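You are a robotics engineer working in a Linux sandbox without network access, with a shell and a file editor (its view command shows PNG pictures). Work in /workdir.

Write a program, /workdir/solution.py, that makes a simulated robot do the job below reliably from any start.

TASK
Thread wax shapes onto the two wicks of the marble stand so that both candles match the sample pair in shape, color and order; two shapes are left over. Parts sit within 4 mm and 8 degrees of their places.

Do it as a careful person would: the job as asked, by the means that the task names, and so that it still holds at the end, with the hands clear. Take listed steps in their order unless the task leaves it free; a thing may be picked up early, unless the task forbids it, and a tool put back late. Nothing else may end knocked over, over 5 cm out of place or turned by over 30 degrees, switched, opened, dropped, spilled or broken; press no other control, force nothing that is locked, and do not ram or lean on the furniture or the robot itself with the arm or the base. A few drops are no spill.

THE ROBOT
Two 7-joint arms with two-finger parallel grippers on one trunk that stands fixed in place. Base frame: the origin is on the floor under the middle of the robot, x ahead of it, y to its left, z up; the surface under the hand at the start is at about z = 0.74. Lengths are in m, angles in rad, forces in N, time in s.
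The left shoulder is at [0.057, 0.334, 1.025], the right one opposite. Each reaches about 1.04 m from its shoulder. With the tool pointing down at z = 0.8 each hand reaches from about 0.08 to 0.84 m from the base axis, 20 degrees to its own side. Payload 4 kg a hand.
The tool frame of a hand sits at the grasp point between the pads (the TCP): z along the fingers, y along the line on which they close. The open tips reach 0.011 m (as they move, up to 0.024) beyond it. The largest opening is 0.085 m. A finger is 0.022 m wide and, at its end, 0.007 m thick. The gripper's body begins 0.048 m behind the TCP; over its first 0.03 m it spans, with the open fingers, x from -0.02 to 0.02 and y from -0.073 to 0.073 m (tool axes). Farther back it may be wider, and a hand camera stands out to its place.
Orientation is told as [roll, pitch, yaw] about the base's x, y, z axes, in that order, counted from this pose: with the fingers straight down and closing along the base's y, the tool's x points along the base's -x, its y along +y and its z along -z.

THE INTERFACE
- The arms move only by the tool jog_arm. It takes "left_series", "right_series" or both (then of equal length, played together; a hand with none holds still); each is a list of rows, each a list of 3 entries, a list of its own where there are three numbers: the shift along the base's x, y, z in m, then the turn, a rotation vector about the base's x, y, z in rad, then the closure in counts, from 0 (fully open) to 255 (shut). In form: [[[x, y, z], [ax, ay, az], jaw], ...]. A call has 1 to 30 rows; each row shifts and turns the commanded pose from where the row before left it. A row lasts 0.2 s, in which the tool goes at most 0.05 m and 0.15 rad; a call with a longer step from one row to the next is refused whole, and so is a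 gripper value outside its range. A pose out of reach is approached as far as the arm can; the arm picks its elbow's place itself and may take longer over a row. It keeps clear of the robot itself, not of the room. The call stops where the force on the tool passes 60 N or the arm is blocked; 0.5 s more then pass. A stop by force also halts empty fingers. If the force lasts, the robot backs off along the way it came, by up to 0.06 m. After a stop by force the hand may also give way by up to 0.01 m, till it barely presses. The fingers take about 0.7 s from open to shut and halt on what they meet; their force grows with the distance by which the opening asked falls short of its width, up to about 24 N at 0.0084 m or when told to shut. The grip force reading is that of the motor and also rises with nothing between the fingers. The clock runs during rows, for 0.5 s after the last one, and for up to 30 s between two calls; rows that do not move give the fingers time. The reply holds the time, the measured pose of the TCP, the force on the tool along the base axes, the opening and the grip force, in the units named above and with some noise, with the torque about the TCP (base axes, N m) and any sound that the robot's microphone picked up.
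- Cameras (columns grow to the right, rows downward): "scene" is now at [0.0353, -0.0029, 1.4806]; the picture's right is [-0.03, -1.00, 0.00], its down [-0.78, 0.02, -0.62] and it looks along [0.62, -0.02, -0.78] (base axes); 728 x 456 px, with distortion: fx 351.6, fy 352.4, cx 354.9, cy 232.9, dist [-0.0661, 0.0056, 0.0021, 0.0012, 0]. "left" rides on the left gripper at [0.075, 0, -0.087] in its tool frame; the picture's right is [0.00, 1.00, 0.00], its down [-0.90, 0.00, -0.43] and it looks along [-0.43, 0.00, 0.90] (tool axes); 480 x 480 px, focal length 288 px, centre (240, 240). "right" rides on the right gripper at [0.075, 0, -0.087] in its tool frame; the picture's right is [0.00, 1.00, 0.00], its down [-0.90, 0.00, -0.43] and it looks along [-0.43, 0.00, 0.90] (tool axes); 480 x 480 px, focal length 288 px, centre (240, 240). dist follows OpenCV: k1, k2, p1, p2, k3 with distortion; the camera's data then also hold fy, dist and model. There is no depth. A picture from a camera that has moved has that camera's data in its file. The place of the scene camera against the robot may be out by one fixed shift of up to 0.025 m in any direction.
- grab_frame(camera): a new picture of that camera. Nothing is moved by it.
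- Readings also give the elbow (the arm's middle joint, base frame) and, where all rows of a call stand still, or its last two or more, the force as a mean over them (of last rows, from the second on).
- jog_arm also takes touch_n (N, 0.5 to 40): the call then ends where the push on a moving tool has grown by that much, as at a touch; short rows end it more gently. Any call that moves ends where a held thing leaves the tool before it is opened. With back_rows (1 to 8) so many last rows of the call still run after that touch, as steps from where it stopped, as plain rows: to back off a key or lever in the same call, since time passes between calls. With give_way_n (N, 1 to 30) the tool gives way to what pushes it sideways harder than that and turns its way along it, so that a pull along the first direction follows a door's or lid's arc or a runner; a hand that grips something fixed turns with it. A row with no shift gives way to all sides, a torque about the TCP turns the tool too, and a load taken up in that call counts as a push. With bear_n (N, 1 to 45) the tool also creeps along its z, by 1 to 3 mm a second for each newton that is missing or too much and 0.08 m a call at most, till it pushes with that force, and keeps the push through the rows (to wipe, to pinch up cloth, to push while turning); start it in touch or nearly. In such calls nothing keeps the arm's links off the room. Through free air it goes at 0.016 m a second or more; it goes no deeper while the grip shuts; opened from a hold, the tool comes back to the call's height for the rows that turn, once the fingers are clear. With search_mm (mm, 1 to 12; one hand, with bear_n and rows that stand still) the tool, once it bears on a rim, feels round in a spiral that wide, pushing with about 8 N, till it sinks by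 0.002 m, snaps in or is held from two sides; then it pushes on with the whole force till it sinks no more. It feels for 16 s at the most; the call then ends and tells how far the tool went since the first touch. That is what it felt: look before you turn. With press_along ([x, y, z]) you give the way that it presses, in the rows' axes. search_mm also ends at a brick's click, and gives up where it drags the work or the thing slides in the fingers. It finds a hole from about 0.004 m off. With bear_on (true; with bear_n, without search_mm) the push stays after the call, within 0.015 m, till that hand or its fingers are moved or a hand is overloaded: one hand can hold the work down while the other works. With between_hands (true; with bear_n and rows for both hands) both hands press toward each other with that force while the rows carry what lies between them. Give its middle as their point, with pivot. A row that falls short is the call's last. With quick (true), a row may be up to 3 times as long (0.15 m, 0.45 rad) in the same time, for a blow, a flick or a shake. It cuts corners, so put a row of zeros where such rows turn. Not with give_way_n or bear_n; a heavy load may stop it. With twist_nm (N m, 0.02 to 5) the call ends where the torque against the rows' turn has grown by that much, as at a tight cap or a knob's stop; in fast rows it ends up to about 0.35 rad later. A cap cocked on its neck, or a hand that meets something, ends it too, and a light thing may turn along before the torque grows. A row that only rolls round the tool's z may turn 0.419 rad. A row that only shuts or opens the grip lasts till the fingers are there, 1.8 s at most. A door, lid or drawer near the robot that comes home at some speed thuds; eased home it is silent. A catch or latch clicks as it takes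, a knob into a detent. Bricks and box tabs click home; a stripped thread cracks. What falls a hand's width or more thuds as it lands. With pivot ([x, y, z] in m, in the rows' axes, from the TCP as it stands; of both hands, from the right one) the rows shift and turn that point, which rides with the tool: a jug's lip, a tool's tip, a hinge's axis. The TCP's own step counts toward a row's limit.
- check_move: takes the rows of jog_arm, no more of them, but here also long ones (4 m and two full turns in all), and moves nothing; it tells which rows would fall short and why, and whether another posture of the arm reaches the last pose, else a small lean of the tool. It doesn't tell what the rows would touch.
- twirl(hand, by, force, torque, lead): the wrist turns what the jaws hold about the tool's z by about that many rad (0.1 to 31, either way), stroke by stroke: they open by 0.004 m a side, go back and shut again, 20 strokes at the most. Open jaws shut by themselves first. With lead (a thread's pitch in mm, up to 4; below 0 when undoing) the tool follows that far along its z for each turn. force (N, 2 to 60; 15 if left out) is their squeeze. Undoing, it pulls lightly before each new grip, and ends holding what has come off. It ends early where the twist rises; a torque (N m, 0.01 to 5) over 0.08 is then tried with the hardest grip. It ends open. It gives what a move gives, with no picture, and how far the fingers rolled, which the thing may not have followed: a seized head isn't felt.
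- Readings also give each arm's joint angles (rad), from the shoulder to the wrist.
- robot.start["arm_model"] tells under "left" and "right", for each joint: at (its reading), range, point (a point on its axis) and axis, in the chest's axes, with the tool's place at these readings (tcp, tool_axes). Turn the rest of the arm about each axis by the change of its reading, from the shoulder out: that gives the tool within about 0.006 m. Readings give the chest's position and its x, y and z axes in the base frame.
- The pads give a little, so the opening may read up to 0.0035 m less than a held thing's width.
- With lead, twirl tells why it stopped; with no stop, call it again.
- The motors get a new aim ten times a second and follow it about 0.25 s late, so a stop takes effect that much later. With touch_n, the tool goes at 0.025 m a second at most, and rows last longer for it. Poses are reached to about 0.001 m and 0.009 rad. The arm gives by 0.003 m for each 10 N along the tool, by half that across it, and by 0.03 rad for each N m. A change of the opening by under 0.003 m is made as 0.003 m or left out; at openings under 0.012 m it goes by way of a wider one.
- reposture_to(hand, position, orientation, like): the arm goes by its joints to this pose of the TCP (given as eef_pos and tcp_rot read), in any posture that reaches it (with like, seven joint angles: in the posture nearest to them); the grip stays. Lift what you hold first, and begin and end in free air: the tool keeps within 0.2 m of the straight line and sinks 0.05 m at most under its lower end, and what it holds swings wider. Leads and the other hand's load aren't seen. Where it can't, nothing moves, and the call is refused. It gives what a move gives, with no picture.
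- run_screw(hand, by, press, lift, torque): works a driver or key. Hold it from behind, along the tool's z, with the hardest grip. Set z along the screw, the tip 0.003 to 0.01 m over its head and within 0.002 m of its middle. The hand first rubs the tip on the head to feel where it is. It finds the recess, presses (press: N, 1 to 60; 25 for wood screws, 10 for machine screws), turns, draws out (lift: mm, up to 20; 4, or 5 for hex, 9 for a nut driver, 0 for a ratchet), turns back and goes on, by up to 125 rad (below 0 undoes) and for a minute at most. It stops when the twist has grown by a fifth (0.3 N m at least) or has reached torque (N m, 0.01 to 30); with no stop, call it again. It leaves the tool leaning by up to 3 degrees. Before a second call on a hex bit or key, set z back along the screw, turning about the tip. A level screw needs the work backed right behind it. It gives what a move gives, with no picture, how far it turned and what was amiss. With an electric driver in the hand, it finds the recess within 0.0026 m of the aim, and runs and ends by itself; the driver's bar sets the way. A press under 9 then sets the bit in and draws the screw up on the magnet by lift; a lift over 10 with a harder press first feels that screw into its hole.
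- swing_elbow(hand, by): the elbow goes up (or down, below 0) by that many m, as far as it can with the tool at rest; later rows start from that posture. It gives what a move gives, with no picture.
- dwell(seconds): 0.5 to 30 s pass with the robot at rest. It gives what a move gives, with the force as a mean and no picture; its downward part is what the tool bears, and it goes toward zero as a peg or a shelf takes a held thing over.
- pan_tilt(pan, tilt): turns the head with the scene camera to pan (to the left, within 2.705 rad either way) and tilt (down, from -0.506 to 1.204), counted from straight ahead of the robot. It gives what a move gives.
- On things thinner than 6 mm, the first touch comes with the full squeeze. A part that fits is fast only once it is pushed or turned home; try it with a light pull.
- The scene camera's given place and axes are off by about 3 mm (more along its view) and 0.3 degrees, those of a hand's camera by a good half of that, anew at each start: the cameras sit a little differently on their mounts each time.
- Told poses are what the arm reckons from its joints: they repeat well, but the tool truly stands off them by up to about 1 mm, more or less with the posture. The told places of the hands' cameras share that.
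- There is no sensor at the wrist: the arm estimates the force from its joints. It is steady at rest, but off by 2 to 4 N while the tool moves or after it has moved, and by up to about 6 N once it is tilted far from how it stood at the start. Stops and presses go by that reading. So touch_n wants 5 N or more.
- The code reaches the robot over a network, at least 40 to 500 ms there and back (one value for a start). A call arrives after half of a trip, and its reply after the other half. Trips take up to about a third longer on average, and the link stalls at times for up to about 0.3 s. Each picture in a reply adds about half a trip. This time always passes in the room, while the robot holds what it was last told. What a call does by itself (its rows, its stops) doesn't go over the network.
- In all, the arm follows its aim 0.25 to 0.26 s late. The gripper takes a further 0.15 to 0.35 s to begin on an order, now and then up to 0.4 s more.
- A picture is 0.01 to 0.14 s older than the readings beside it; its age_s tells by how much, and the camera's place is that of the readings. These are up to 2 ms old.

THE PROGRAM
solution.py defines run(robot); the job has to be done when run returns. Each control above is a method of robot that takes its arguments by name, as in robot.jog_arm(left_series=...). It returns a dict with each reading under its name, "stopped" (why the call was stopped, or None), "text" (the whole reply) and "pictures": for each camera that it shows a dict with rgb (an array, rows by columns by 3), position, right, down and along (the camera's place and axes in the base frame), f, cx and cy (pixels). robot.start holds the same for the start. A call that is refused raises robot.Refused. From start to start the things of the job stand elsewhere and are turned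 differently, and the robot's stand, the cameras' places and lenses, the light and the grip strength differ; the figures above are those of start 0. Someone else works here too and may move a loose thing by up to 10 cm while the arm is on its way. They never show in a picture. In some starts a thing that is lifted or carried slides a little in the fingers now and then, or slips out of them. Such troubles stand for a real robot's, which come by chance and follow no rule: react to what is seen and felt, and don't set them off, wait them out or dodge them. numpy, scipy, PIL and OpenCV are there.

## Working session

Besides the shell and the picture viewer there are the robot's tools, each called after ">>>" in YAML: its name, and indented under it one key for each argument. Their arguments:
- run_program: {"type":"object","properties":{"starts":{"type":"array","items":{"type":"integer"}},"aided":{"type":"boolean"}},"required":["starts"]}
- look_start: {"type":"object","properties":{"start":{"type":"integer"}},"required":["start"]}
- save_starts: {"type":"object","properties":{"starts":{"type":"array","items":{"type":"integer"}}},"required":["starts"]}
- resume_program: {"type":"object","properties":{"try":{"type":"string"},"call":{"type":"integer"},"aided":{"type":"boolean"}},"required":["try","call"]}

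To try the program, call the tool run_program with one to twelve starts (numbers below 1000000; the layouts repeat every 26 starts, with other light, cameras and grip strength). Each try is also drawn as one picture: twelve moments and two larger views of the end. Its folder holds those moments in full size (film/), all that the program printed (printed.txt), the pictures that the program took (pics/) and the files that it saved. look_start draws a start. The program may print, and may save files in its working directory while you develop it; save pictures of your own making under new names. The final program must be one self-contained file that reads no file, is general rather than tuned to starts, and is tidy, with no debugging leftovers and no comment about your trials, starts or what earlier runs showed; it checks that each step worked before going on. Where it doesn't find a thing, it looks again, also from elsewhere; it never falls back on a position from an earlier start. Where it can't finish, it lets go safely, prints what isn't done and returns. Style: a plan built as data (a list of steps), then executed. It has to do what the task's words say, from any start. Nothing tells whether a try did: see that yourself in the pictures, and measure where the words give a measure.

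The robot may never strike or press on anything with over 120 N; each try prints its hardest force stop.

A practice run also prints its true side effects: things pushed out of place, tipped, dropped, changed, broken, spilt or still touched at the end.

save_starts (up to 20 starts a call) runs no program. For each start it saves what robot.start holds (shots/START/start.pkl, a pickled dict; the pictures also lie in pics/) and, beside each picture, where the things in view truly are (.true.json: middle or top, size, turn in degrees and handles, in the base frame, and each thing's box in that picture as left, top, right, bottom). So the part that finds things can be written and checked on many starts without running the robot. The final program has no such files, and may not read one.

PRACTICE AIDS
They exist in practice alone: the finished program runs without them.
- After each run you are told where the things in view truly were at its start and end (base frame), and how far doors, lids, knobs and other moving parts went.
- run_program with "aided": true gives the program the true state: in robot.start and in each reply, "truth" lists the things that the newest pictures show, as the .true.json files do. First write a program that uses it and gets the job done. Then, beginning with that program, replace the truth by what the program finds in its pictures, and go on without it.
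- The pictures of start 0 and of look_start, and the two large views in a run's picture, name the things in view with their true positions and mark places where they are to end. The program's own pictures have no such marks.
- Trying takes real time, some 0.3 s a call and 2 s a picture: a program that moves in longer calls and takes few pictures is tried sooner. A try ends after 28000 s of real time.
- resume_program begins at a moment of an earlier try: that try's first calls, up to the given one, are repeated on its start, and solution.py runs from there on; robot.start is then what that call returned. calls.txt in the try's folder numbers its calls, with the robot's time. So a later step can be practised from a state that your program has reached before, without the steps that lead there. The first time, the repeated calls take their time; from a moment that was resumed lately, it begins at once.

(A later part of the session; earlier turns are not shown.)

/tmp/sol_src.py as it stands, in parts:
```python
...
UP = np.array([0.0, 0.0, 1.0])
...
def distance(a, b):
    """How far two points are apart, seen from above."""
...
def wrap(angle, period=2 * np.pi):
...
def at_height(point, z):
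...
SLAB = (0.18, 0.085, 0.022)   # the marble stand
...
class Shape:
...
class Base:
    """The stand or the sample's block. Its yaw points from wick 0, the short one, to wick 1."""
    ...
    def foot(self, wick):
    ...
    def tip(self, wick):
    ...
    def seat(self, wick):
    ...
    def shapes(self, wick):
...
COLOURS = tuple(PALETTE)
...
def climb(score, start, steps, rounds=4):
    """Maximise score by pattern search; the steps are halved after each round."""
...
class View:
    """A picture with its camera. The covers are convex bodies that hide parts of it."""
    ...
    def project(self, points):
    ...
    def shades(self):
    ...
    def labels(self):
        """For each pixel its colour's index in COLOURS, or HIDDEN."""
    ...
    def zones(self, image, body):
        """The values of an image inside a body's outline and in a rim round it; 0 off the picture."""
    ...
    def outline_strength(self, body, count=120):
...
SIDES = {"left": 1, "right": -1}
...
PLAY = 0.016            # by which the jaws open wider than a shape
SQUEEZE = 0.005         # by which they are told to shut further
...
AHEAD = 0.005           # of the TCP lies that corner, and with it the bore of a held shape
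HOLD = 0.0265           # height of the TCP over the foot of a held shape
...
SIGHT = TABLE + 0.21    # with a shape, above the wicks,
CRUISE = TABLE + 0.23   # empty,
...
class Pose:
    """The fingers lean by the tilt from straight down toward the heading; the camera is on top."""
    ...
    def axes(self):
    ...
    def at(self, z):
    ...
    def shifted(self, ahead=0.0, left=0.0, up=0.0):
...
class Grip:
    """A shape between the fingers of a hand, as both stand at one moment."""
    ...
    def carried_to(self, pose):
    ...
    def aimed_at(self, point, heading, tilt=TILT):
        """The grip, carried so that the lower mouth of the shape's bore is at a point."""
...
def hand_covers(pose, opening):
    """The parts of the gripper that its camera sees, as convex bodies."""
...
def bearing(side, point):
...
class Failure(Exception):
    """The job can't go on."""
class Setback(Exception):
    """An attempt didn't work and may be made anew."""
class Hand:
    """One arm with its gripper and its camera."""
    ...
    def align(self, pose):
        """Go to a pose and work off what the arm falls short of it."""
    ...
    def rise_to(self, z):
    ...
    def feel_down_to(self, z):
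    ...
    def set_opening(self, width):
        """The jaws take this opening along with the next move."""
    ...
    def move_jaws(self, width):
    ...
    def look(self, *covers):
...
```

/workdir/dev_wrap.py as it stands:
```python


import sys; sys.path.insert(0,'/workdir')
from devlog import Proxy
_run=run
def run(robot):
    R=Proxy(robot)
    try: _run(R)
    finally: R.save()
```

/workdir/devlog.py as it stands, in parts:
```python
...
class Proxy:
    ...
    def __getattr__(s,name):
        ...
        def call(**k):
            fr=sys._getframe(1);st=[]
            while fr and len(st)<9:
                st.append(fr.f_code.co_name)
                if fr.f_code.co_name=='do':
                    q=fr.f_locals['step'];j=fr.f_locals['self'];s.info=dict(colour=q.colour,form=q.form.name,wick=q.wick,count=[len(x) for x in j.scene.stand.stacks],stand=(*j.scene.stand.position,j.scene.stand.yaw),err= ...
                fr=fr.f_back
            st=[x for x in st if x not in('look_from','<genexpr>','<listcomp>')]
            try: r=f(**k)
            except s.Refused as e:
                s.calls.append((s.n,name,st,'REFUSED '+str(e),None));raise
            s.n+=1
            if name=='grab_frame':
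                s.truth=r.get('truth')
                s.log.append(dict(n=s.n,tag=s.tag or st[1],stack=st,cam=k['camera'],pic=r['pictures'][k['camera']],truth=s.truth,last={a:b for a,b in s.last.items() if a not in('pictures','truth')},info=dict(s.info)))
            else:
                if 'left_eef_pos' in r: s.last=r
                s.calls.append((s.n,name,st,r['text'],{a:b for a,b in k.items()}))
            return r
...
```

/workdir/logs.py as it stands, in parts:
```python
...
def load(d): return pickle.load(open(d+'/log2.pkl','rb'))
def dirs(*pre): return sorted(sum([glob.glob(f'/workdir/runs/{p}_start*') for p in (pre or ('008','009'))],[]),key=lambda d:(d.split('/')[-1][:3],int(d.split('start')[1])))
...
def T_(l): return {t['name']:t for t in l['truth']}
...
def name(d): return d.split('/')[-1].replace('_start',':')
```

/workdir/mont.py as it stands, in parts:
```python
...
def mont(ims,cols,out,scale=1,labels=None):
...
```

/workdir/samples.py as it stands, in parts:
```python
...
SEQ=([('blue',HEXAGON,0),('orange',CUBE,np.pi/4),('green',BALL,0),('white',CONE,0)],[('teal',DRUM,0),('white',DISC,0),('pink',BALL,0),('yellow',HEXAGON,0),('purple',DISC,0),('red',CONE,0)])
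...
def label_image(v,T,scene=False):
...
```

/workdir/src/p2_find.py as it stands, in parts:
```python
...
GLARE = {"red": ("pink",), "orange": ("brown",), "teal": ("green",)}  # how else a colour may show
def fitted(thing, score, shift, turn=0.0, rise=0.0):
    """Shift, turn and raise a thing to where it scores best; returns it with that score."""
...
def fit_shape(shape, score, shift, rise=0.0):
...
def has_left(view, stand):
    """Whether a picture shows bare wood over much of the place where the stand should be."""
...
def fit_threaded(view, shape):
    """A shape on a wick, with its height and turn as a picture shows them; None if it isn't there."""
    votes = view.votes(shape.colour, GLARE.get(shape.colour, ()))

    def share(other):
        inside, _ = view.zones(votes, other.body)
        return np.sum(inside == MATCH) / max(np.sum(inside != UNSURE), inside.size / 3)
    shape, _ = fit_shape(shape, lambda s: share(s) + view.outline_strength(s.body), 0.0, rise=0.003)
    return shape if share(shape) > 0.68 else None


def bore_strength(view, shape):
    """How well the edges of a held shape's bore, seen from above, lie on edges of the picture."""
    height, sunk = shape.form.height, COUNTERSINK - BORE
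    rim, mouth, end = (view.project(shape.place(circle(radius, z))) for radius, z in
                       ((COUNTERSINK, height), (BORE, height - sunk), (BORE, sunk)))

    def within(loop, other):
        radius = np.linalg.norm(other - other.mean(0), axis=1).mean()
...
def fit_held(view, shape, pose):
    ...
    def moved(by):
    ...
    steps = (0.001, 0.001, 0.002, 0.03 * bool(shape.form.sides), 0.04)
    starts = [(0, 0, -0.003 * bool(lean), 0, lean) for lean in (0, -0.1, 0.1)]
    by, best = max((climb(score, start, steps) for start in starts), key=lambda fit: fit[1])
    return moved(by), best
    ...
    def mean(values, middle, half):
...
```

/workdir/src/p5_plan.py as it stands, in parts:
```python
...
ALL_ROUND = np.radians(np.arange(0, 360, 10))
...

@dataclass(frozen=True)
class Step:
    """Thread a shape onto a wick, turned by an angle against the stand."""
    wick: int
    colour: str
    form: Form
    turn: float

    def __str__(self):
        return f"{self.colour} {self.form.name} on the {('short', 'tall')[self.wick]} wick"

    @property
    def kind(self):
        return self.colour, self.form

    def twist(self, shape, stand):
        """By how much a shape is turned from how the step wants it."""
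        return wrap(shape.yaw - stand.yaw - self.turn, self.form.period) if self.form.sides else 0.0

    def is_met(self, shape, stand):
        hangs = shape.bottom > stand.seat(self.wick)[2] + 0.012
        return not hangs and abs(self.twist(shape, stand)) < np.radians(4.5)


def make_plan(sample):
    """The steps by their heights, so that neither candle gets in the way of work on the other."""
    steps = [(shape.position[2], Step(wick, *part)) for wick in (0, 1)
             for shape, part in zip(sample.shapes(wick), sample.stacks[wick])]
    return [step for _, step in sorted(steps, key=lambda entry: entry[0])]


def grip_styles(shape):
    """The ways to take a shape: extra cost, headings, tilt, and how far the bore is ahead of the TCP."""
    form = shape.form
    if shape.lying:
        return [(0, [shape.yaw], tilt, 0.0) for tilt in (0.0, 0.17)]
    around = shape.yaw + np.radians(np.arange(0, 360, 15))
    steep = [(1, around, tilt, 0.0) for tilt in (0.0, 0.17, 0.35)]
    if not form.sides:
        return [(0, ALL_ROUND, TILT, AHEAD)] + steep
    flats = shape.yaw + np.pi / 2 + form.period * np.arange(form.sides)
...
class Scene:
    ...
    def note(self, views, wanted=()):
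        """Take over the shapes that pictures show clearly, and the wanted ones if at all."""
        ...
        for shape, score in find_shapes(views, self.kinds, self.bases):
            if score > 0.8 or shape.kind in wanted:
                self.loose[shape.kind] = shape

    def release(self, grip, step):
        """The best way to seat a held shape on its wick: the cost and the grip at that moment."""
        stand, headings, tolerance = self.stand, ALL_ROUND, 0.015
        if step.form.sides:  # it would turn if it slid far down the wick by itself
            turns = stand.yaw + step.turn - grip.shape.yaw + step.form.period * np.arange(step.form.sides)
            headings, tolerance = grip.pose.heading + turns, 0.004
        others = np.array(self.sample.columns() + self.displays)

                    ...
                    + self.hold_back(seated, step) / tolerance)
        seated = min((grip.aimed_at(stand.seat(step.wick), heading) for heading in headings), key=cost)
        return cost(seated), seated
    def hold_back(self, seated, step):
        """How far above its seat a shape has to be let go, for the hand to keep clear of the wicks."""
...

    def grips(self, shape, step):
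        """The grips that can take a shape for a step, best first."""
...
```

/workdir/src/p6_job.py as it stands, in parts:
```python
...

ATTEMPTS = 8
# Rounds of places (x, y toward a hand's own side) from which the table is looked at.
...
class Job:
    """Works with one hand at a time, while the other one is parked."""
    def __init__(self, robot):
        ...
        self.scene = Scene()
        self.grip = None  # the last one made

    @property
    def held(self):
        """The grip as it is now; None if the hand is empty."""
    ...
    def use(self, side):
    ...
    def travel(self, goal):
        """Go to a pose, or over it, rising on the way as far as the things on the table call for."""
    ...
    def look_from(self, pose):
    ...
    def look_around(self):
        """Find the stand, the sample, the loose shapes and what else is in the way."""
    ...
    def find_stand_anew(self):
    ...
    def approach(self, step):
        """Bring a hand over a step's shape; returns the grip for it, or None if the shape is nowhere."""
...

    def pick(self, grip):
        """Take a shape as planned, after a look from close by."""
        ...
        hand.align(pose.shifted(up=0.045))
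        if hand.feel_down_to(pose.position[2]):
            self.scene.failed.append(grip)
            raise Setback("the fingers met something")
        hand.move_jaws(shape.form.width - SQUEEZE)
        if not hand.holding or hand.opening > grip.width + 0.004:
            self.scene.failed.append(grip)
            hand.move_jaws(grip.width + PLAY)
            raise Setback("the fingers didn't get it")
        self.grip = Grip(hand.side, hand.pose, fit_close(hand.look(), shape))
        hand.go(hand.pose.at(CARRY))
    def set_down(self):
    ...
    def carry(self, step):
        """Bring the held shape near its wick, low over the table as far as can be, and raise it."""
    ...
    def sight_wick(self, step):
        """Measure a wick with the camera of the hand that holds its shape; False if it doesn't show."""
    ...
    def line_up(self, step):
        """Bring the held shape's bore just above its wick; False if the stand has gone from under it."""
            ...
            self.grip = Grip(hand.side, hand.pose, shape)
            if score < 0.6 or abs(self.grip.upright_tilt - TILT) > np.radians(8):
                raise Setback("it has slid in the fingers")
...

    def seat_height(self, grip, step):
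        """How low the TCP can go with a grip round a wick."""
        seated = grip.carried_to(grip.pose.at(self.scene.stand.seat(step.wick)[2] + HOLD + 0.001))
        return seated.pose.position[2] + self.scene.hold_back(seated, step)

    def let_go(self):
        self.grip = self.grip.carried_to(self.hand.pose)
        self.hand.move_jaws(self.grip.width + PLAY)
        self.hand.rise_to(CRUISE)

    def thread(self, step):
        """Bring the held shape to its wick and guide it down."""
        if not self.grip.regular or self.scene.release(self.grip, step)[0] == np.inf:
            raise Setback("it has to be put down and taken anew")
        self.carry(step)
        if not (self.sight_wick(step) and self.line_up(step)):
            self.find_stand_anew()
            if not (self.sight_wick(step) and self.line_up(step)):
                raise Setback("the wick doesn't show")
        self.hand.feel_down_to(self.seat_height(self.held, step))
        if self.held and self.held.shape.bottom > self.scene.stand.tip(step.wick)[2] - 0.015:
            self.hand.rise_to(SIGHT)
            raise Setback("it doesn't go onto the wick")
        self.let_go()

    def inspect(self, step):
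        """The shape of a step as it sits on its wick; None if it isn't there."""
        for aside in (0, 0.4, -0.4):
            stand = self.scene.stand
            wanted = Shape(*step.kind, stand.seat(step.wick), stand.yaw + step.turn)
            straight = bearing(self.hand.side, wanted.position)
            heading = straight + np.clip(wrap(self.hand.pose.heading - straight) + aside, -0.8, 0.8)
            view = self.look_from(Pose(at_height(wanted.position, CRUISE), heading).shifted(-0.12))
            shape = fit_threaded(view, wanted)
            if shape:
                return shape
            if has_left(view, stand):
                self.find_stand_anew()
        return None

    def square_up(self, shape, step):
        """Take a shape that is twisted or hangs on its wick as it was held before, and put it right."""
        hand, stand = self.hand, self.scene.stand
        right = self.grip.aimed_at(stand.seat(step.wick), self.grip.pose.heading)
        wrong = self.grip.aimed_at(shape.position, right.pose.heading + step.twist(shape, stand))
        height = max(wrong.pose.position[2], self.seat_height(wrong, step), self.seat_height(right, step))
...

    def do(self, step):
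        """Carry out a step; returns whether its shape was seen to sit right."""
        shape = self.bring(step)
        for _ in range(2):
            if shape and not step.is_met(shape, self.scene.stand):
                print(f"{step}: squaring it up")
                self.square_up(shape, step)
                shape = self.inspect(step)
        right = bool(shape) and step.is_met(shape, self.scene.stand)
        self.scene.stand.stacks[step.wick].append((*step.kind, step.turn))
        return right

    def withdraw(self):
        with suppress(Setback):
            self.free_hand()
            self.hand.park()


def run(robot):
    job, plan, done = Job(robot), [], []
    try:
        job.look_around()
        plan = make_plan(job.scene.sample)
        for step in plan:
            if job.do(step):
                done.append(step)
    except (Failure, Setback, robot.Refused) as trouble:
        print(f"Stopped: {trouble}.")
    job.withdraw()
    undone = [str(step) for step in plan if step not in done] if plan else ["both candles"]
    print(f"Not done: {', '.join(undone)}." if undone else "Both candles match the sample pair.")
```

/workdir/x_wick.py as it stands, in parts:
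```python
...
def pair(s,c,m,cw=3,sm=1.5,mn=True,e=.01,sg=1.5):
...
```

```bash
cd /workdir && python - <<'E'
import re
def sub(path,old,new,count=1):
    s=open(path).read();assert s.count(old)>=1,(path,old);open(path,'w').write(s.replace(old,new) if count==0 else s.replace(old,new,count))
f='src/p2_find.py'
sub(f,'''def bore_strength(view, shape):''','''def fit_beneath(view, shape):
    """A shape on a wick, turned to fit the rim of it that shows under the next one."""
    votes = view.votes(shape.colour, GLARE.get(shape.colour, ()))

    def score(other):
        return view.outline_strength(other.body) + 3 * np.sign(view.zones(votes, other.body)[0]).mean()
    turns = np.linspace(0, shape.form.period, 6, endpoint=False)
    return max((fitted(shape.moved(0, turn), score, 0.0008, 0.06) for turn in turns), key=SCORE)[0]


def bore_strength(view, shape):''')
sub(f,'''    starts = [(0, 0, -0.003 * bool(lean), 0, lean) for lean in (0, -0.1, 0.1)]
    by, best = max((climb(score, start, steps) for start in starts), key=lambda fit: fit[1])''','''    starts = [(0, 0, -0.03 * abs(lean), 0, lean) for lean in (0, -0.1, 0.1, -0.3, 0.3)]
    by, best = max((climb(score, start, steps) for start in starts), key=lambda fit: fit[1])''')
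sub(f,'key=SCORE)[0]','key=lambda fit: fit[1])[0]')
sub(f,'''    return max((fitted(shape.moved(0, turn), score, 0.0008, 0.06) for turn in turns), key=lambda fit: fit[1])[0]''','''    return max((fitted(shape.moved(0, turn), score, 0.0008, 0.06)[0] for turn in turns), key=score)''')

f='src/p5_plan.py'
s=open(f).read()
a=s.index('@dataclass(frozen=True)\nclass Step');b=s.index('def grip_styles')
s=s[:a]+'''@dataclass(frozen=True)
class Step:
    """Thread a shape onto a wick, over that of an earlier step, turned by an angle against the stand."""
    wick: int
    beneath: "Step | None"
    colour: str
    form: Form
    turn: float

    def __str__(self):
        return f"{self.colour} {self.form.name} on the {('short', 'tall')[self.wick]} wick"

    @property
    def kind(self):
        return self.colour, self.form

    @property
    def below(self):
        """The stack that it goes on."""
        step = self.beneath
        return step.below + [(*step.kind, step.turn)] if step else []

    @property
    def height(self):
        return sum(form.height for _, form, _ in self.below)

    def goal(self, stand):
        return Shape(*self.kind, stand.foot(self.wick) + UP * self.height, stand.yaw + self.turn)

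    def twist(self, shape, stand):
        """By how much a shape is turned from how the step wants it."""
        return wrap(shape.yaw - stand.yaw - self.turn, self.form.period) if self.form.sides else 0.0

    def is_met(self, shape, stand, degrees):
        hangs = shape.bottom > self.goal(stand).bottom + 0.012
        return not hangs and abs(self.twist(shape, stand)) < np.radians(degrees)


def make_plan(sample):
    """The steps by their heights, so that neither candle gets in the way of work on the other."""
    steps = []
    for wick, stack in enumerate(sample.stacks):
        for level, part in enumerate(stack):
            steps.append(Step(wick, steps[-1] if level else None, *part))
    return sorted(steps, key=lambda step: step.height)


'''+s[b:]
open(f,'w').write(s)
sub(f,'''            if score > 0.8 or shape.kind in wanted:
''','''            on_wick = any(distance(shape.position, self.stand.foot(wick)) < 0.015 for wick in (0, 1))
            if (score > 0.8 or shape.kind in wanted) and not on_wick:
''')
sub(f,'''    def release(self, grip, step):
        """The best way to seat a held shape on its wick: the cost and the grip at that moment."""
        stand, headings, tolerance = self.stand, ALL_ROUND, 0.015
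        if step.form.sides:  # it would turn if it slid far down the wick by itself
            turns = stand.yaw + step.turn - grip.shape.yaw + step.form.period * np.arange(step.form.sides)
            headings, tolerance = grip.pose.heading + turns, 0.004
''','''    def release(self, grip, step, tolerance=0.015):
        """The best way to seat a held shape on its wick: the cost and the grip at that moment."""
        goal, headings = step.goal(self.stand), ALL_ROUND
        if step.form.sides:  # it would turn if it slid far down the wick by itself
            turns = goal.yaw - grip.shape.yaw + step.form.period * np.arange(step.form.sides)
            headings, tolerance = grip.pose.heading + turns, min(tolerance, 0.004)
''')
sub(f,'grip.aimed_at(stand.seat(step.wick), heading)','grip.aimed_at(goal.position, heading)')
sub(f,'''    def grips(self, shape, step):''','''    def seat_height(self, grip, step):
        """How low the TCP can go with a grip round a wick."""
        seated = grip.carried_to(grip.pose.at(step.goal(self.stand).bottom + HOLD + 0.0015))
        return seated.pose.position[2] + self.hold_back(seated, step)

    def regrip(self, shape, step):
        """The best grip for a shape that is on its wick."""
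        pose = Pose(shape.position + UP * HOLD, shape.yaw + np.pi / 2).shifted(-AHEAD)
        options = [self.release(Grip(side, pose, shape), step, 0.002) for side in SIDES]
        _, seated = min(options, key=lambda option: option[0])
        return seated.aimed_at(shape.position, seated.pose.heading + step.twist(shape, self.stand))

    def grips(self, shape, step):''')

f='src/p6_job.py'
sub(f,'''        self.grip = None  # the last one made
''','''        self.grip = None  # the last one made
        self.met = {}     # for each step whose shape is on its wick, whether it was seen to sit right
''')
sub(f,'ATTEMPTS = 8','ATTEMPTS = 10')
sub(f,'np.radians(8):','np.radians(6.5):')
s=open(f).read()
a=s.index('    def seat_height');b=s.index('    def withdraw')
s=s[:a]+'''    def let_go(self):
        self.hand.move_jaws(self.grip.width + PLAY)
        self.hand.rise_to(CRUISE)

    def thread(self, step):
        """Bring the held shape to its wick and guide it down."""
        if not self.grip.regular or self.scene.release(self.grip, step)[0] == np.inf:
            raise Setback("it has to be put down and taken anew")
        self.carry(step)
        if not (self.sight_wick(step) and self.line_up(step)):
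            self.find_stand_anew()
            if not (self.sight_wick(step) and self.line_up(step)):
                raise Setback("the wick doesn't show")
        self.hand.feel_down_to(self.scene.seat_height(self.grip.carried_to(self.hand.pose), step))
        if self.held and self.held.shape.bottom > self.scene.stand.tip(step.wick)[2] - 0.015:
            raise Setback("it doesn't go onto the wick")
        self.let_go()

    def fetch(self, step):
        grip = self.approach(step)
        if not grip:
            raise Failure(f"the {step.colour} {step.form.name} is nowhere to be seen")
        self.pick(grip)
        self.thread(step)
        del self.scene.loose[step.kind]

    # ------------------------------------------------------------ checking and mending

    def find_threaded(self, step):
        """The shape of a step as it sits on its wick; None if it isn't there."""
        for aside in (0, 0.4, -0.4):
            goal = step.goal(self.scene.stand)
            straight = bearing(self.hand.side, goal.position)
            heading = straight + np.clip(wrap(self.hand.pose.heading - straight) + aside, -0.8, 0.8)
            view = self.look_from(Pose(at_height(goal.position, CRUISE), heading).shifted(-0.12))
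            shape = fit_threaded(view, goal)
            if shape:
                return shape
            if has_left(view, self.scene.stand):
                self.find_stand_anew()
        return None

    def inspect(self, step):
        """Note how a step's shape and the one beneath it sit; returns the shape if it's on the wick."""
        shape, stand = self.find_threaded(step), self.scene.stand
        stand.stacks[step.wick][:] = step.below
        self.met.pop(step, None)
        if shape:
            self.scene.loose.pop(step.kind, None)
            stand.stacks[step.wick].append((*step.kind, step.turn))
            self.met[step] = step.is_met(shape, stand, degrees=4.5)
        if shape and step.beneath and step.beneath.form.sides:
            lower = fit_beneath(self.hand.look(shape.body), step.beneath.goal(stand))
            self.met[step.beneath] = step.beneath.is_met(lower, stand, degrees=6.5)
        return shape

    def retake(self, shape, step):
        """Grip a shape that is on its wick."""
        grip = self.scene.regrip(shape, step)
        height = max(grip.pose.position[2], self.scene.seat_height(grip, step))
        if height > grip.pose.position[2] + shape.form.height - 0.008:
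            raise Setback("the fingers can't get at it on the wick")
        hand = self.use(grip.side)
        self.travel(grip.pose.at(CRUISE))
        hand.set_opening(grip.width + PLAY)
        hand.align(grip.pose.at(SIGHT))
        self.close_on(grip, height)
        self.grip = Grip(hand.side, hand.pose, shape)

    def square_up(self, shape, step):
        """Put right a shape that is twisted or hangs on its wick."""
        print(f"{step}: squaring it up")
        self.retake(shape, step)
        grip = self.grip.aimed_at(shape.position, self.grip.pose.heading - step.twist(shape, self.scene.stand))
        lowest = self.scene.seat_height(grip, step)
        self.hand.align(grip.pose.at(max(lowest, grip.pose.position[2] + 0.002)))
        self.hand.feel_down_to(lowest)
        self.let_go()

    def take_off(self, shape, step):
        """Put a shape from its wick back on the table."""
        print(f"{step}: taking it off, as the shape beneath has turned")
        self.retake(shape, step)
        self.recover(step)

    # ------------------------------------------------------------ one step

    def free_hand(self):
        """Put down what the hand may hold, and raise it."""
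        if self.held:
            if any(distance(self.held.shape.position, self.scene.stand.foot(wick)) < 0.02 for wick in (0, 1)):
                self.hand.rise_to(SIGHT)
            self.set_down()
        self.hand.rise_to(CRUISE)

    def recover(self, step):
        """Empty the hand and see where a step's shape is now."""
        for _ in range(3):
            with suppress(Setback):
                self.free_hand()
                above = Pose(self.hand.position, bearing(self.hand.side, self.hand.position))
                return self.scene.note([self.look_from(above)], wanted=[step.kind])
        raise Failure(f"the {self.hand.side} hand is stuck")

    def do(self, step, shape=None):
        """Work at a step, whose shape may be on the wick already, until it is seen to sit right."""
        for attempt in range(ATTEMPTS):
            try:
                if not shape:
                    self.fetch(step)
                elif not self.met.get(step.beneath, True) and attempt < ATTEMPTS / 2:
                    self.take_off(shape, step)
                    if not self.inspect(step):
                        self.do(step.beneath, self.inspect(step.beneath))
                elif not self.met[step]:
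                    self.square_up(shape, step)
                else:
                    return
            except Setback as setback:
                print(f"{step}: trying again ({setback})")
                self.recover(step)
            shape = self.inspect(step)
        if not shape:
            raise Failure(f"{ATTEMPTS} attempts came to nothing")

'''+s[b:]
a=s.index('def run(robot)')
s=s[:a]+'''def run(robot):
    job, plan = Job(robot), []
    try:
        job.look_around()
        plan = make_plan(job.scene.sample)
        for step in plan:
            job.do(step)
    except (Failure, Setback, robot.Refused) as trouble:
        print(f"Stopped: {trouble}.")
    job.withdraw()
    undone = [str(step) for step in plan if not job.met.get(step)] if plan else ["both candles"]
    print(f"Not done: {', '.join(undone)}." if undone else "Both candles match the sample pair.")
'''
open(f,'w').write(s)
sub(f,'''        if hand.feel_down_to(pose.position[2]):
            self.scene.failed.append(grip)
            raise Setback("the fingers met something")
        hand.move_jaws(shape.form.width - SQUEEZE)
        if not hand.holding or hand.opening > grip.width + 0.004:
            self.scene.failed.append(grip)
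            hand.move_jaws(grip.width + PLAY)
            raise Setback("the fingers didn't get it")
        self.grip''','''        self.close_on(grip, pose.position[2])
        self.grip''')
sub(f,'''    def pick(self, grip):''','''    def close_on(self, grip, height):
        """Go down round a shape and shut the fingers on it."""
        hand = self.hand
        if not hand.feel_down_to(height):
            hand.move_jaws(grip.shape.form.width - SQUEEZE)
            if hand.holding and hand.opening < grip.width + 0.004:
                return
            hand.move_jaws(grip.width + PLAY)
        self.scene.failed.append(grip)
        raise Setback("the fingers didn't get it")

    def pick(self, grip):''')
E
cat > t_abs.py <<'E'
from samples import *
from multiprocessing import Pool
def one(d):
    log,_=load(d);out=[]
    for l in log:
        if not l['info'] or l['stack'][1] not in('inspect','find_threaded'): continue
        H=Hand.__new__(Hand);H.side=l['cam'];H.note(l['last']);i=l['info'];w=i['wick'];c=i['count'][w]
        st=Base(SLAB,np.array(i['stand'][:3]),i['stand'][3],SEQ)
        v=View({**l['pic'],'position':l['pic']['position']-H.axes@i['err']},hand_covers(H.pose,H.opening))
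        for ww,cc,there in((w,c,1),(w,c+1,0),(1-w,i['count'][1-w],0)):
            if cc<len(SEQ[ww]):
                g=st.shapes(ww)[cc];s=fit_threaded(v,g)
                out.append((str(g),there,s is not None,s and round((s.position-g.position)[2]*1e3),s and round(v.outline_strength(s.body),2)))
    return out
if __name__=='__main__':
    with Pool(2) as p: R=sum(p.map(one,dirs(*sys.argv[1:])),[])
    for k in dict.fromkeys(r[0] for r in R):
        P=[r for r in R if r[0]==k and r[1]];A=[r for r in R if r[0]==k and not r[1]]
        print(k,'present',sum(r[2] for r in P),len(P),'edge min',min(r[4] for r in P if r[2]),'| absent',len(A),[(r[3],float(r[4])) for r in A if r[2]])
E
OMP_NUM_THREADS=1 python t_abs.py 012 013 015 2>&1 | tail -12
```

```text
blue hexagon present 9 9 edge min 0.18 | absent 0 []
orange cube present 9 9 edge min 0.22 | absent 18 []
teal drum present 9 9 edge min 0.21 | absent 9 []
white disc present 8 8 edge min 0.24 | absent 18 []
green ball present 8 8 edge min 0.18 | absent 25 []
pink ball present 8 8 edge min 0.2 | absent 8 []
yellow hexagon present 8 8 edge min 0.27 | absent 16 []
white cone present 8 8 edge min 0.26 | absent 16 [(36, 0.05), (36, 0.04)]
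purple disc present 8 8 edge min 0.23 | absent 16 []
red cone present 8 8 edge min 0.26 | absent 8 []
```

```bash
cd /workdir && cat > ed.py <<'E'
def sub(path,old,new):
    path='/workdir/src/'+path;s=open(path).read();assert s.count(old)==1,(path,s.count(old),old);open(path,'w').write(s.replace(old,new))
def between(path,a,b,new):
    path='/workdir/src/'+path;s=open(path).read();i=s.index(a);j=s.index(b,i) if b else len(s);open(path,'w').write(s[:i]+new+s[j:])
E
python - <<'E'
from ed import *
between('p2_find.py','    shape, _ = fit_shape(shape, lambda s: share(s)','def fit_beneath','''    seen, _ = fit_shape(shape, lambda s: share(s) + view.outline_strength(s.body), 0.0, rise=0.003)
    if share(seen) < 0.68 or view.outline_strength(seen.body) < 0.1:
        return None
    hangs = seen.bottom > shape.bottom + 0.012  # less than that can't be told from above
    return seen if hangs else replace(seen, position=shape.position)


''')
sub('p5_plan.py','self.goal(stand).bottom + 0.012','self.goal(stand).bottom + 0.004')
sub('p6_job.py','''        self.grip = Grip(hand.side, hand.pose, shape)

    def square_up''','''        self.grip = Grip(hand.side, hand.pose, shape)
        self.scene.stand.stacks[step.wick].pop()

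    def square_up''')
between('p6_job.py','    def do(self','    def withdraw','''    def do(self, step):
        """Work at a step until its shape, and the one beneath it, are seen to sit right."""
        for attempt in range(ATTEMPTS):
            try:
                shape = self.inspect(step) if attempt or step in self.met else None
                if not shape:
                    self.fetch(step)
                elif not self.met.get(step.beneath, True) and attempt < ATTEMPTS / 2:
                    self.take_off(shape, step)
                    if not self.inspect(step):
                        self.do(step.beneath)
                elif not self.met[step]:
                    self.square_up(shape, step)
                else:
                    return
            except Setback as setback:
                print(f"{step}: trying again ({setback})")
                self.recover(step)
        if not self.inspect(step):
            raise Failure(f"{ATTEMPTS} attempts came to nothing")

''')
E
cat > sab_twist.py <<'E'

_do=Job.do;_seen=set()
def do(self,step):
    _do(self,step)
    if step.form.sides and step not in _seen:
        _seen.add(step)
        shape=step.goal(self.scene.stand);self.retake(shape,step)
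        g=self.grip.aimed_at(shape.position,self.grip.pose.heading+(.3 if len(_seen)%2 else -.2))
        self.hand.align(g.pose.shifted(up=.001));self.let_go();self.scene.stand.stacks[step.wick].append((*step.kind,step.turn));print('twisted',step)
Job.do=do
E
cat src/p*.py sab_twist.py dev_wrap.py > solution.py; sed -i "s/len(st)<9/len(st)<12/; s/if fr.f_code.co_name=='do':/if fr.f_code.co_name=='do' and st.count('do')==1:/" devlog.py
```

```text
(no output)
```

>>> run_program:
  starts: [104,105]
  aided: true

```text
start 104: the program ran to its end; ended at 629 s after 295 calls; force stops 0; side effects: none; picture: runs/024_start104/film.png
truly, at the start (base frame, m): marble candle stand middle [0.634, 0.123, 0.819], turned -61.0 degrees; teal wax drum middle [0.672, -0.341, 0.75], turned -27.0 degrees; white wax disc middle [0.771, 0.177, 0.747], turned 179.0 degrees; pink wax ball middle [0.747, -0.05, 0.756], turned 2.0 degrees; yellow wax hexagon middle [0.765, -0.245, 0.748], turned 175.0 degrees; purple wax disc middle [0.528, -0.381, 0.747], turned -20.0 degrees; red wax cone middle [0.469, 0.014, 0.755], turned -78.0 degrees; blue wax hexagon middle [0.588, -0.1, 0.748], turned 143.0 degrees; orange wax cube middle [0.662, 0.347, 0.753], turned -21.0 degrees; green wax ball middle [0.748, 0.398, 0.756], turned -165.0 degrees; white wax cone middle [0.5, 0.186, 0.755], turned 33.0 degrees; red wax drum middle [0.521, 0.273, 0.75], turned -29.0 degrees; yellow wax ball middle [0.616, -0.188, 0.756], turned -64.0 degrees; carousel leaflet middle [0.84, 0.571, 0.873], turned 180.0 degrees
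truly, at the end (base frame, m): marble candle stand middle [0.634, 0.123, 0.819], turned -61.0 degrees; teal wax drum middle [0.611, 0.163, 0.772], turned 9.0 degrees; white wax disc middle [0.771, 0.177, 0.747], turned 179.0 degrees; pink wax ball middle [0.747, -0.05, 0.756], turned 2.0 degrees; yellow wax hexagon middle [0.765, -0.245, 0.748], turned 175.0 degrees; purple wax disc middle [0.528, -0.381, 0.747], turned -20.0 degrees; red wax cone middle [0.469, 0.014, 0.755], turned -78.0 degrees; blue wax hexagon middle [0.655, 0.084, 0.77], turned -164.0 degrees; orange wax cube middle [0.598, -0.032, 0.753], turned -78.0 degrees; green wax ball middle [0.748, 0.398, 0.756], turned -165.0 degrees; white wax cone middle [0.5, 0.186, 0.755], turned 33.0 degrees; carousel leaflet middle [0.84, 0.571, 0.873], turned 180.0 degrees; fall candle middle [0.857, -0.59, 0.824], turned -85.0 degrees; red wax drum middle [0.521, 0.273, 0.75], turned -29.0 degrees
twisted blue hexagon on the short wick
orange cube on the short wick: trying again (it doesn't go onto the wick)
Stopped: the orange cube is nowhere to be seen.
Not done: orange cube on the short wick, white disc on the tall wick, pink ball on the tall wick, green ball on the short wick, yellow hexagon on the tall wick, white cone on the short wick, purple disc on the tall wick, red cone on the tall wick.

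start 105: the program ran to its end; ended at 1071 s after 615 calls; force stops 0; side effects: none; picture: runs/024_start105/film.png
truly, at the start (base frame, m): marble candle stand middle [0.659, -0.048, 0.819], turned -45.0 degrees; teal wax drum middle [0.603, 0.128, 0.75], turned 74.0 degrees; white wax disc middle [0.752, 0.244, 0.747], turned 147.0 degrees; pink wax ball middle [0.751, -0.357, 0.756], turned -159.0 degrees; yellow wax hexagon middle [0.469, -0.351, 0.748], turned -32.0 degrees; purple wax disc middle [0.609, -0.269, 0.747], turned -135.0 degrees; red wax cone middle [0.493, -0.204, 0.755], turned -124.0 degrees; blue wax hexagon middle [0.61, 0.207, 0.748], turned 62.0 degrees; orange wax cube middle [0.81, 0.349, 0.753], turned -144.0 degrees; green wax ball middle [0.572, 0.353, 0.756], turned 32.0 degrees; white wax cone middle [0.468, 0.154, 0.755], turned 115.0 degrees; red wax drum middle [0.521, 0.273, 0.75], turned -29.0 degrees; yellow wax ball middle [0.616, -0.188, 0.756], turned -64.0 degrees
truly, at the end (base frame, m): marble candle stand middle [0.658, -0.048, 0.819], turned -45.0 degrees; teal wax drum middle [0.626, -0.017, 0.772], turned 67.0 degrees; white wax disc middle [0.627, -0.016, 0.788], turned 127.0 degrees; pink wax ball middle [0.627, -0.017, 0.811], turned -129.0 degrees; yellow wax hexagon middle [0.626, -0.017, 0.835], turned 15.0 degrees; purple wax disc middle [0.626, -0.016, 0.849], turned -107.0 degrees; red wax cone middle [0.627, -0.016, 0.871], turned -104.0 degrees; blue wax hexagon middle [0.689, -0.081, 0.77], turned 75.0 degrees; orange wax cube middle [0.69, -0.079, 0.791], turned 135.0 degrees; green wax ball middle [0.69, -0.08, 0.82], turned 23.0 degrees; white wax cone middle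 [0.69, -0.08, 0.851], turned 86.0 degrees; carousel leaflet middle [0.84, 0.571, 0.873], turned 180.0 degrees; fall candle middle [0.857, -0.59, 0.824], turned -85.0 degrees; red wax drum middle [0.521, 0.273, 0.75], turned -29.0 degrees
twisted blue hexagon on the short wick
orange cube on the short wick: taking it off, as the shape beneath has turned
blue hexagon on the short wick: squaring it up
twisted orange cube on the short wick
green ball on the short wick: taking it off, as the shape beneath has turned
orange cube on the short wick: squaring it up
twisted yellow hexagon on the tall wick
purple disc on the tall wick: taking it off, as the shape beneath has turned
yellow hexagon on the tall wick: squaring it up
Both candles match the sample pair.
```

```bash
cd /workdir && OMP_NUM_THREADS=1 python trace.py 024_start104 "orange wax cube" | cut -c1-170 | head -34; cat > t_pics.py <<'E'
from samples import *
from mont import mont
d=glob.glob('/workdir/runs/'+sys.argv[1])[0];log,_=load(d);N=[int(x) for x in sys.argv[3:]]
L=[l for l in log if l['n'] in N];mont([np.ascontiguousarray(l['pic']['rgb'][...,::-1]) for l in L],4,'v/a.png',float(sys.argv[2]),[f"{l['n']} {l['stack'][1]}" for l in L])
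E
```

```text
6 survey  [0.662, 0.347, 0.753] yaw -21.0 tilt 0
114 approach  [0.662, 0.347, 0.753] yaw -21.0 tilt 0 hand 22 38 rel [  -5.6    3.2 -203.3] w85.3 stand 119 119.4
118 pick  [0.662, 0.347, 0.753] yaw -21.0 tilt 0 hand 24 38 rel [ -5.5  -1.5 -54.6] w48.3 stand 119 119.4
125 pick  [0.662, 0.347, 0.753] yaw -20.0 tilt 0 hand 24 38 rel [-4.5 -1.  -0.4] w31.9 stand 119 119.4
130 sight_wick  [0.596, 0.159, 0.938] yaw -61.0 tilt 0 hand -17 38 rel [-4.3 -0.7 -0. ] w31.9 stand 119 119.4
132 sight_wick  [0.564, 0.054, 0.936] yaw -61.0 tilt 0 hand -17 38 rel [-4.6 -1.5  0.4] w31.9 stand 119 119.4
138 line_up  [0.656, 0.083, 0.904] yaw -61.0 tilt 0 hand -16 38 rel [-4.9 -0.6 -0.6] w31.9 stand 119 119.4
149 recover  [0.598, -0.032, 0.753] yaw -78.0 tilt 0 hand -34 38 rel [  -3.3    0.2 -203. ] w85.3 stand 119 119.4
151 find_threaded  [0.598, -0.032, 0.753] yaw -78.0 tilt 0 hand -34 38 rel [ 138.2 -129.7 -204.7] w85.3 stand 119 119.4
153 find_threaded  [0.598, -0.032, 0.753] yaw -78.0 tilt 0 hand -11 38 rel [  85.1 -125.4 -203.4] w85.3 stand 119 119.4
155 find_threaded  [0.598, -0.032, 0.753] yaw -78.0 tilt 0 hand -34 38 rel [ 137.4 -129.7 -203.3] w85.3 stand 119 119.4
160 approach  [0.598, -0.032, 0.753] yaw -78.0 tilt 0 hand 56 38 rel [   5.7   -1.1 -203.7] w85.3 stand 119 119.4
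163 survey  [0.598, -0.032, 0.753] yaw -78.0 tilt 0 hand 0 38 rel [  48.5  408.5 -293.4] w85.3 stand 119 119.4
165 survey  [0.598, -0.032, 0.753] yaw -78.0 tilt 0 hand 0 38 rel [  46.6  118.8 -293.1] w85.3 stand 119 119.4
169 survey  [0.598, -0.032, 0.753] yaw -78.0 tilt 0 hand 0 38 rel [  48.7 -471.  -293.7] w85.3 stand 119 119.4
171 survey  [0.598, -0.032, 0.753] yaw -78.0 tilt 0 hand 0 38 rel [  47.6 -182.1 -294.4] w85.3 stand 119 119.4
176 approach  [0.598, -0.032, 0.753] yaw -78.0 tilt 0 hand 0 38 rel [-124.7  468.2 -203.6] w85.3 stand 119 119.4
179 survey  [0.598, -0.032, 0.753] yaw -78.0 tilt 0 hand 0 38 rel [  48.   408.3 -293.6] w85.3 stand 119 119.4
181 survey  [0.598, -0.032, 0.753] yaw -78.0 tilt 0 hand 0 38 rel [  47.8  117.7 -292.9] w85.3 stand 119 119.4
185 survey  [0.598, -0.032, 0.753] yaw -78.0 tilt 0 hand 0 38 rel [  48.8 -472.4 -293. ] w85.3 stand 119 119.4
187 survey  [0.598, -0.032, 0.753] yaw -78.0 tilt 0 hand 0 38 rel [  48.9 -181.7 -292.6] w85.3 stand 119 119.4
192 approach  [0.598, -0.032, 0.753] yaw -78.0 tilt 0 hand 72 38 rel [   9.5    3.2 -203. ] w85.3 stand 119 119.4
195 approach  [0.598, -0.032, 0.753] yaw -78.0 tilt 0 hand 88 38 rel [-370.8 -212.7 -203.4] w85.3 stand 119 119.4
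199 survey  [0.598, -0.032, 0.753] yaw -78.0 tilt 0 hand 0 38 rel [  43.7  409.1 -293.5] w85.3 stand 119 119.4
201 survey  [0.598, -0.032, 0.753] yaw -78.0 tilt 0 hand 0 38 rel [  48.6  117.4 -293.3] w85.3 stand 119 119.4
205 survey  [0.598, -0.032, 0.753] yaw -78.0 tilt 0 hand 0 38 rel [  47.9 -472.6 -294.7] w85.3 stand 119 119.4
207 survey  [0.598, -0.032, 0.753] yaw -78.0 tilt 0 hand 0 38 rel [  48.  -182.3 -292.9] w85.3 stand 119 119.4
212 approach  [0.598, -0.032, 0.753] yaw -78.0 tilt 0 hand 0 38 rel [-125.1  466.5 -203.7] w85.3 stand 119 119.4
215 survey  [0.598, -0.032, 0.753] yaw -78.0 tilt 0 hand 0 38 rel [  45.9  407.9 -292.7] w85.3 stand 119 119.4
217 survey  [0.598, -0.032, 0.753] yaw -78.0 tilt 0 hand 0 38 rel [  47.7  118.8 -294.6] w85.3 stand 119 119.4
221 survey  [0.598, -0.032, 0.753] yaw -78.0 tilt 0 hand 0 38 rel [  48.2 -471.8 -293.2] w85.3 stand 119 119.4
223 survey  [0.598, -0.032, 0.753] yaw -78.0 tilt 0 hand 0 38 rel [  47.7 -181.5 -293.3] w85.3 stand 119 119.4
228 approach  [0.598, -0.032, 0.753] yaw -78.0 tilt 0 hand 0 38 rel [-122.1  466.5 -203.1] w85.3 stand 119 119.4
231 survey  [0.598, -0.032, 0.753] yaw -78.0 tilt 0 hand 0 38 rel [  49.4  408.2 -294.2] w85.3 stand 119 119.4
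```

```bash
cd /workdir && OMP_NUM_THREADS=1 python t_pics.py 024_start104 0.7 138 149 160 165 176 192 195 171 && OMP_NUM_THREADS=1 python trace.py 024_start104 "none" 133 146 | cut -c1-210
```

```text
133 ['go', 'travel', 'line_up'] time: 280.3 ['[0.6607, 0.0825, 0.9504]', '[-0.7, -0.9, 0.5]', '0.0319']
134 ['go', 'align', 'line_up'] time: 281.8 ['[0.6603, 0.0832, 0.918]', '[0.3, -1.3, -0.7]', '0.0319']
135 ['go', 'align', 'line_up'] time: 283.1 ['[0.6605, 0.0821, 0.9176]', '[0.4, -1.3, -0.9]', '0.0319']
136 ['go', 'align', 'line_up'] time: 284.4 ['[0.6606, 0.0835, 0.9179]', '[0.2, -1.8, -0.6]', '0.0319']
137 ['go', 'align', 'line_up'] time: 285.7 ['[0.6609, 0.0822, 0.9181]', '[-0.1, -0.7, -1.1]', '0.0319']
139 ['go', 'align', 'line_up'] time: 288.1 ['[0.6614, 0.0828, 0.9182]', '[-0.6, -1.1, -1.6]', '0.0319']
140 ['go', 'align', 'line_up'] time: 289.4 ['[0.6616, 0.0819, 0.9182]', '[-0.1, 0.0, -1.9]', '0.0319']
141 ['move_to_height', 'feel_down_to', 'thread'] time: 291.3 ['[0.6614, 0.0823, 0.9023]', '[-1.1, -1.1, -0.9]', '0.0319']
142 ['move_to_height', 'rise_to', 'free_hand'] time: 292.6 ['[0.6618, 0.0816, 0.9504]', '[-0.2, -1.6, -2.6]', '0.0319']
143 ['go', 'travel', 'set_down'] time: 296.7 ['[0.6001, -0.0333, 0.8093]', '[0.0, -1.2, 0.1]', '0.0319']
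144 ['move_to_height', 'feel_down_to', 'set_down'] time: 299.2 ['[0.6015, -0.034, 0.7691]', '[-1.2, -2.8, 0.0]', '0.0319']
145 ['move_jaws', 'set_down', 'free_hand'] time: 301.1 ['[0.6014, -0.034, 0.769]', '[-1.1, -2.8, 0.3]', '0.0481']
146 ['move_to_height', 'rise_to', 'set_down'] time: 302.6 ['[0.6004, -0.0337, 0.8607]', '[-0.1, -1.6, 0.0]', '0.0481']
```

View /workdir/v/a.png

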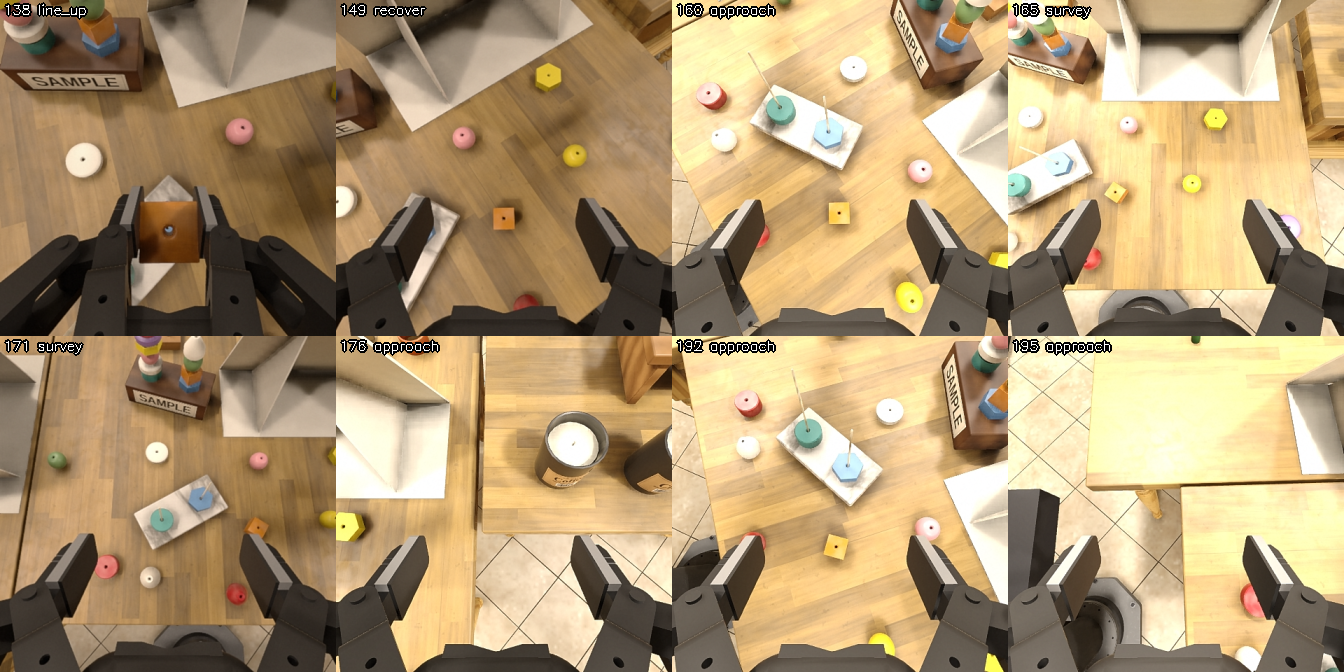

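```bash
cd /workdir && cat > col_data.py <<'E'
"""pictures with true labels, for colour tests"""
from samples import *
from multiprocessing import Pool
def one(d):
    log,_=load(d);T={};out=[];cnt={}
    for l in log[:8][::-1]: T.update(T_(l))
    for l in log:
        T.update(T_(l))
        if l['cam']=='scene': continue
        tag=l['tag'];key=(tag,l['cam'])
        if tag not in('survey','hover','approach','stand','view_stand','sample','view_sample','verify','inspect','find_threaded','close','pick'): continue
        cnt[key]=cnt.get(key,0)+1
        if cnt[key] not in(1,2,4) or tag=='pick' and cnt[key]!=1: continue
        H=Hand.__new__(Hand);H.side=l['cam'];H.note(l['last']);cov=hand_covers(H.pose,H.opening);v=View(l['pic'],cov)
        lab=label_image(v,T);idx=np.full(v.size,-1,np.int8)
        for k,c in enumerate(COLOURS): idx[lab==c]=k
        out.append((name(d),l['n'],tag,l['cam'],l['pic'],cov,idx))
    return out
if __name__=='__main__':
    with Pool(2) as p: R=sum(p.map(one,dirs('008','009','012','013','015','024')),[])
    pickle.dump(R,open('/tmp/col.pkl','wb'));print(len(R))
    B={}
    for r in R:
        if (r[6]==0).sum()>500: B.setdefault((r[0],r[3][0]),[]).append(np.median(r[4]['rgb'][r[6]==0],axis=0))
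    B={k:np.median(v,axis=0) for k,v in B.items()}
    print(len(B),np.percentile([v[0] for v in B.values()],[0,10,50,75,90,100]));print(sorted(((int(v[0]),int(v[1]),int(v[2]),k) for k,v in B.items()),reverse=True)[:6])
E
OMP_NUM_THREADS=1 python col_data.py && python - <<'E'
import sys;sys.path.insert(0,'/workdir')
from samples import *
log,_=load('/workdir/runs/024_start104');l=[l for l in log if l['n']==160][0];v=View(l['pic'])
np.set_printoptions(precision=2)
for t in l['truth']:
    if 'wax' in t['name']:
        u=v.project(np.array(t['centre'])+(0.008,0.003,0.008)).round().astype(int)
        if (u>0).all() and (u<479).all(): print(t['name'],v.rgb[u[1],u[0]],v.shades[u[1],u[0]],COLOURS[v.labels[u[1],u[0]]])
print(np.median(v.rgb[250:330,150:200].reshape(-1,3),axis=0))
E
```

```text
multiprocessing.pool.RemoteTraceback: 
"""
Traceback (most recent call last):
  File "/workdir/col_data.py", line 15, in one
    lab=label_image(v,T);idx=np.full(v.size,-1,np.int8)
  File "/workdir/samples.py", line 22, in label_image
    k=2 if scene else int(np.clip(v.scale(b.mean(0))*0.003,2,7))
                                  ^^^^^^^
AttributeError: 'View' object has no attribute 'scale'
"""

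The above exception was the direct cause of the following exception:

Traceback (most recent call last):
  File "/workdir/col_data.py", line 20, in <module>
    with Pool(2) as p: R=sum(p.map(one,dirs('008','009','012','013','015','024')),[])
                             ~~~~~^^^^^^^^^^^^^^^^^^^^^^^^^^^^^^^^^^^^^^^^^^^^^^^
AttributeError: 'View' object has no attribute 'scale'
```

```bash
cd /workdir && sed -i 's/v.scale(b.mean(0))\*0.003/v.focal\/np.linalg.norm(b.mean(0)-v.position)*0.003/' samples.py && OMP_NUM_THREADS=1 python col_data.py 2>&1 | tail -5 && python - <<'E'
import sys;sys.path.insert(0,'/workdir')
from samples import *
log,_=load('/workdir/runs/024_start104');l=[l for l in log if l['n']==160][0];v=View(l['pic'])
np.set_printoptions(precision=2)
for t in l['truth']:
    if 'wax' in t['name']:
        u=v.project(np.array(t['centre'])+(0.008,0.003,0.008)).round().astype(int)
        if (u>0).all() and (u<479).all(): print(t['name'],v.rgb[u[1],u[0]],v.shades[u[1],u[0]],COLOURS[v.labels[u[1],u[0]]])
print(np.median(v.rgb[250:330,150:200].reshape(-1,3),axis=0))
E
```

```text
509
50 [130.   145.45 157.5  165.75 169.1  253.  ]
[(253, 209, 141, ('024:104', 'r')), (196, 163, 113, ('013:52', 'r')), (196, 163, 113, ('012:52', 'r')), (177, 140, 97, ('009:10', 'l')), (170, 141, 99, ('009:12', 'r')), (169, 145, 102, ('009:13', 'l'))]
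teal wax drum [147. 201. 184.] [-0.44 -0.26 -0.04] teal
white wax disc [254. 254. 254.] [-0.18 -0.35  0.3 ] white
pink wax ball [255. 251. 244.] [-0.16 -0.33  0.28] white
red wax cone [76. 58. 39.] [ 0.06  0.01 -1.  ] brown
blue wax hexagon [214. 252. 255.] [-0.32 -0.37  0.24] blue
orange wax cube [253. 213.  94.] [-0.02  0.39 -0.06] yellow
white wax cone [254. 255. 254.] [-0.18 -0.35  0.3 ] white
yellow wax ball [255. 255.  99.] [-0.18  0.52  0.01] yellow
red wax drum [255. 241. 225.] [-0.13 -0.29  0.24] white
[206. 166. 108.]
```

```bash
cd /workdir && python - <<'E'
import cv2,glob,numpy as np
from mont import mont
for c in('left','right'):
    print(c,[int(cv2.imread(f'shots/{s}/pics/000_{c}.png').mean()) for s in range(40)])
F=[f'runs/024_start104/pics/000_right.png','runs/013_start52/pics/000_right.png','shots/0/pics/000_right.png','shots/26/pics/000_right.png']
print([int(cv2.imread(f).mean()) for f in F]);mont(F,4,'v/a.png',.6,['104','52','0','26'])
for d in('024_start104','013_start52'): print([int(cv2.imread(f).mean()) for f in sorted(glob.glob(f'runs/{d}/pics/*right.png'))][:22])
E
```

```text
left [108, 109, 110, 97, 108, 105, 112, 109, 113, 107, 115, 116, 116, 143, 117, 107, 120, 83, 108, 107, 103, 106, 120, 111, 107, 103, 99, 128, 114, 105, 108, 117, 112, 108, 106, 107, 113, 109, 124, 101]
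right [115, 114, 112, 104, 119, 114, 114, 108, 111, 97, 110, 109, 103, 117, 115, 117, 107, 109, 112, 102, 92, 100, 108, 106, 98, 113, 118, 106, 112, 107, 106, 128, 116, 113, 101, 111, 109, 112, 113, 106]
[166, 131, 115, 118]
[166, 161, 172, 180, 177, 168, 167, 180, 166, 163, 166, 172, 158, 169, 169, 157, 150, 170, 177, 172, 181, 173]
[131, 127, 137, 132, 139, 144, 142, 132, 138, 118, 147, 139, 126, 158, 132, 129, 120, 136, 115, 113, 129, 129]
```

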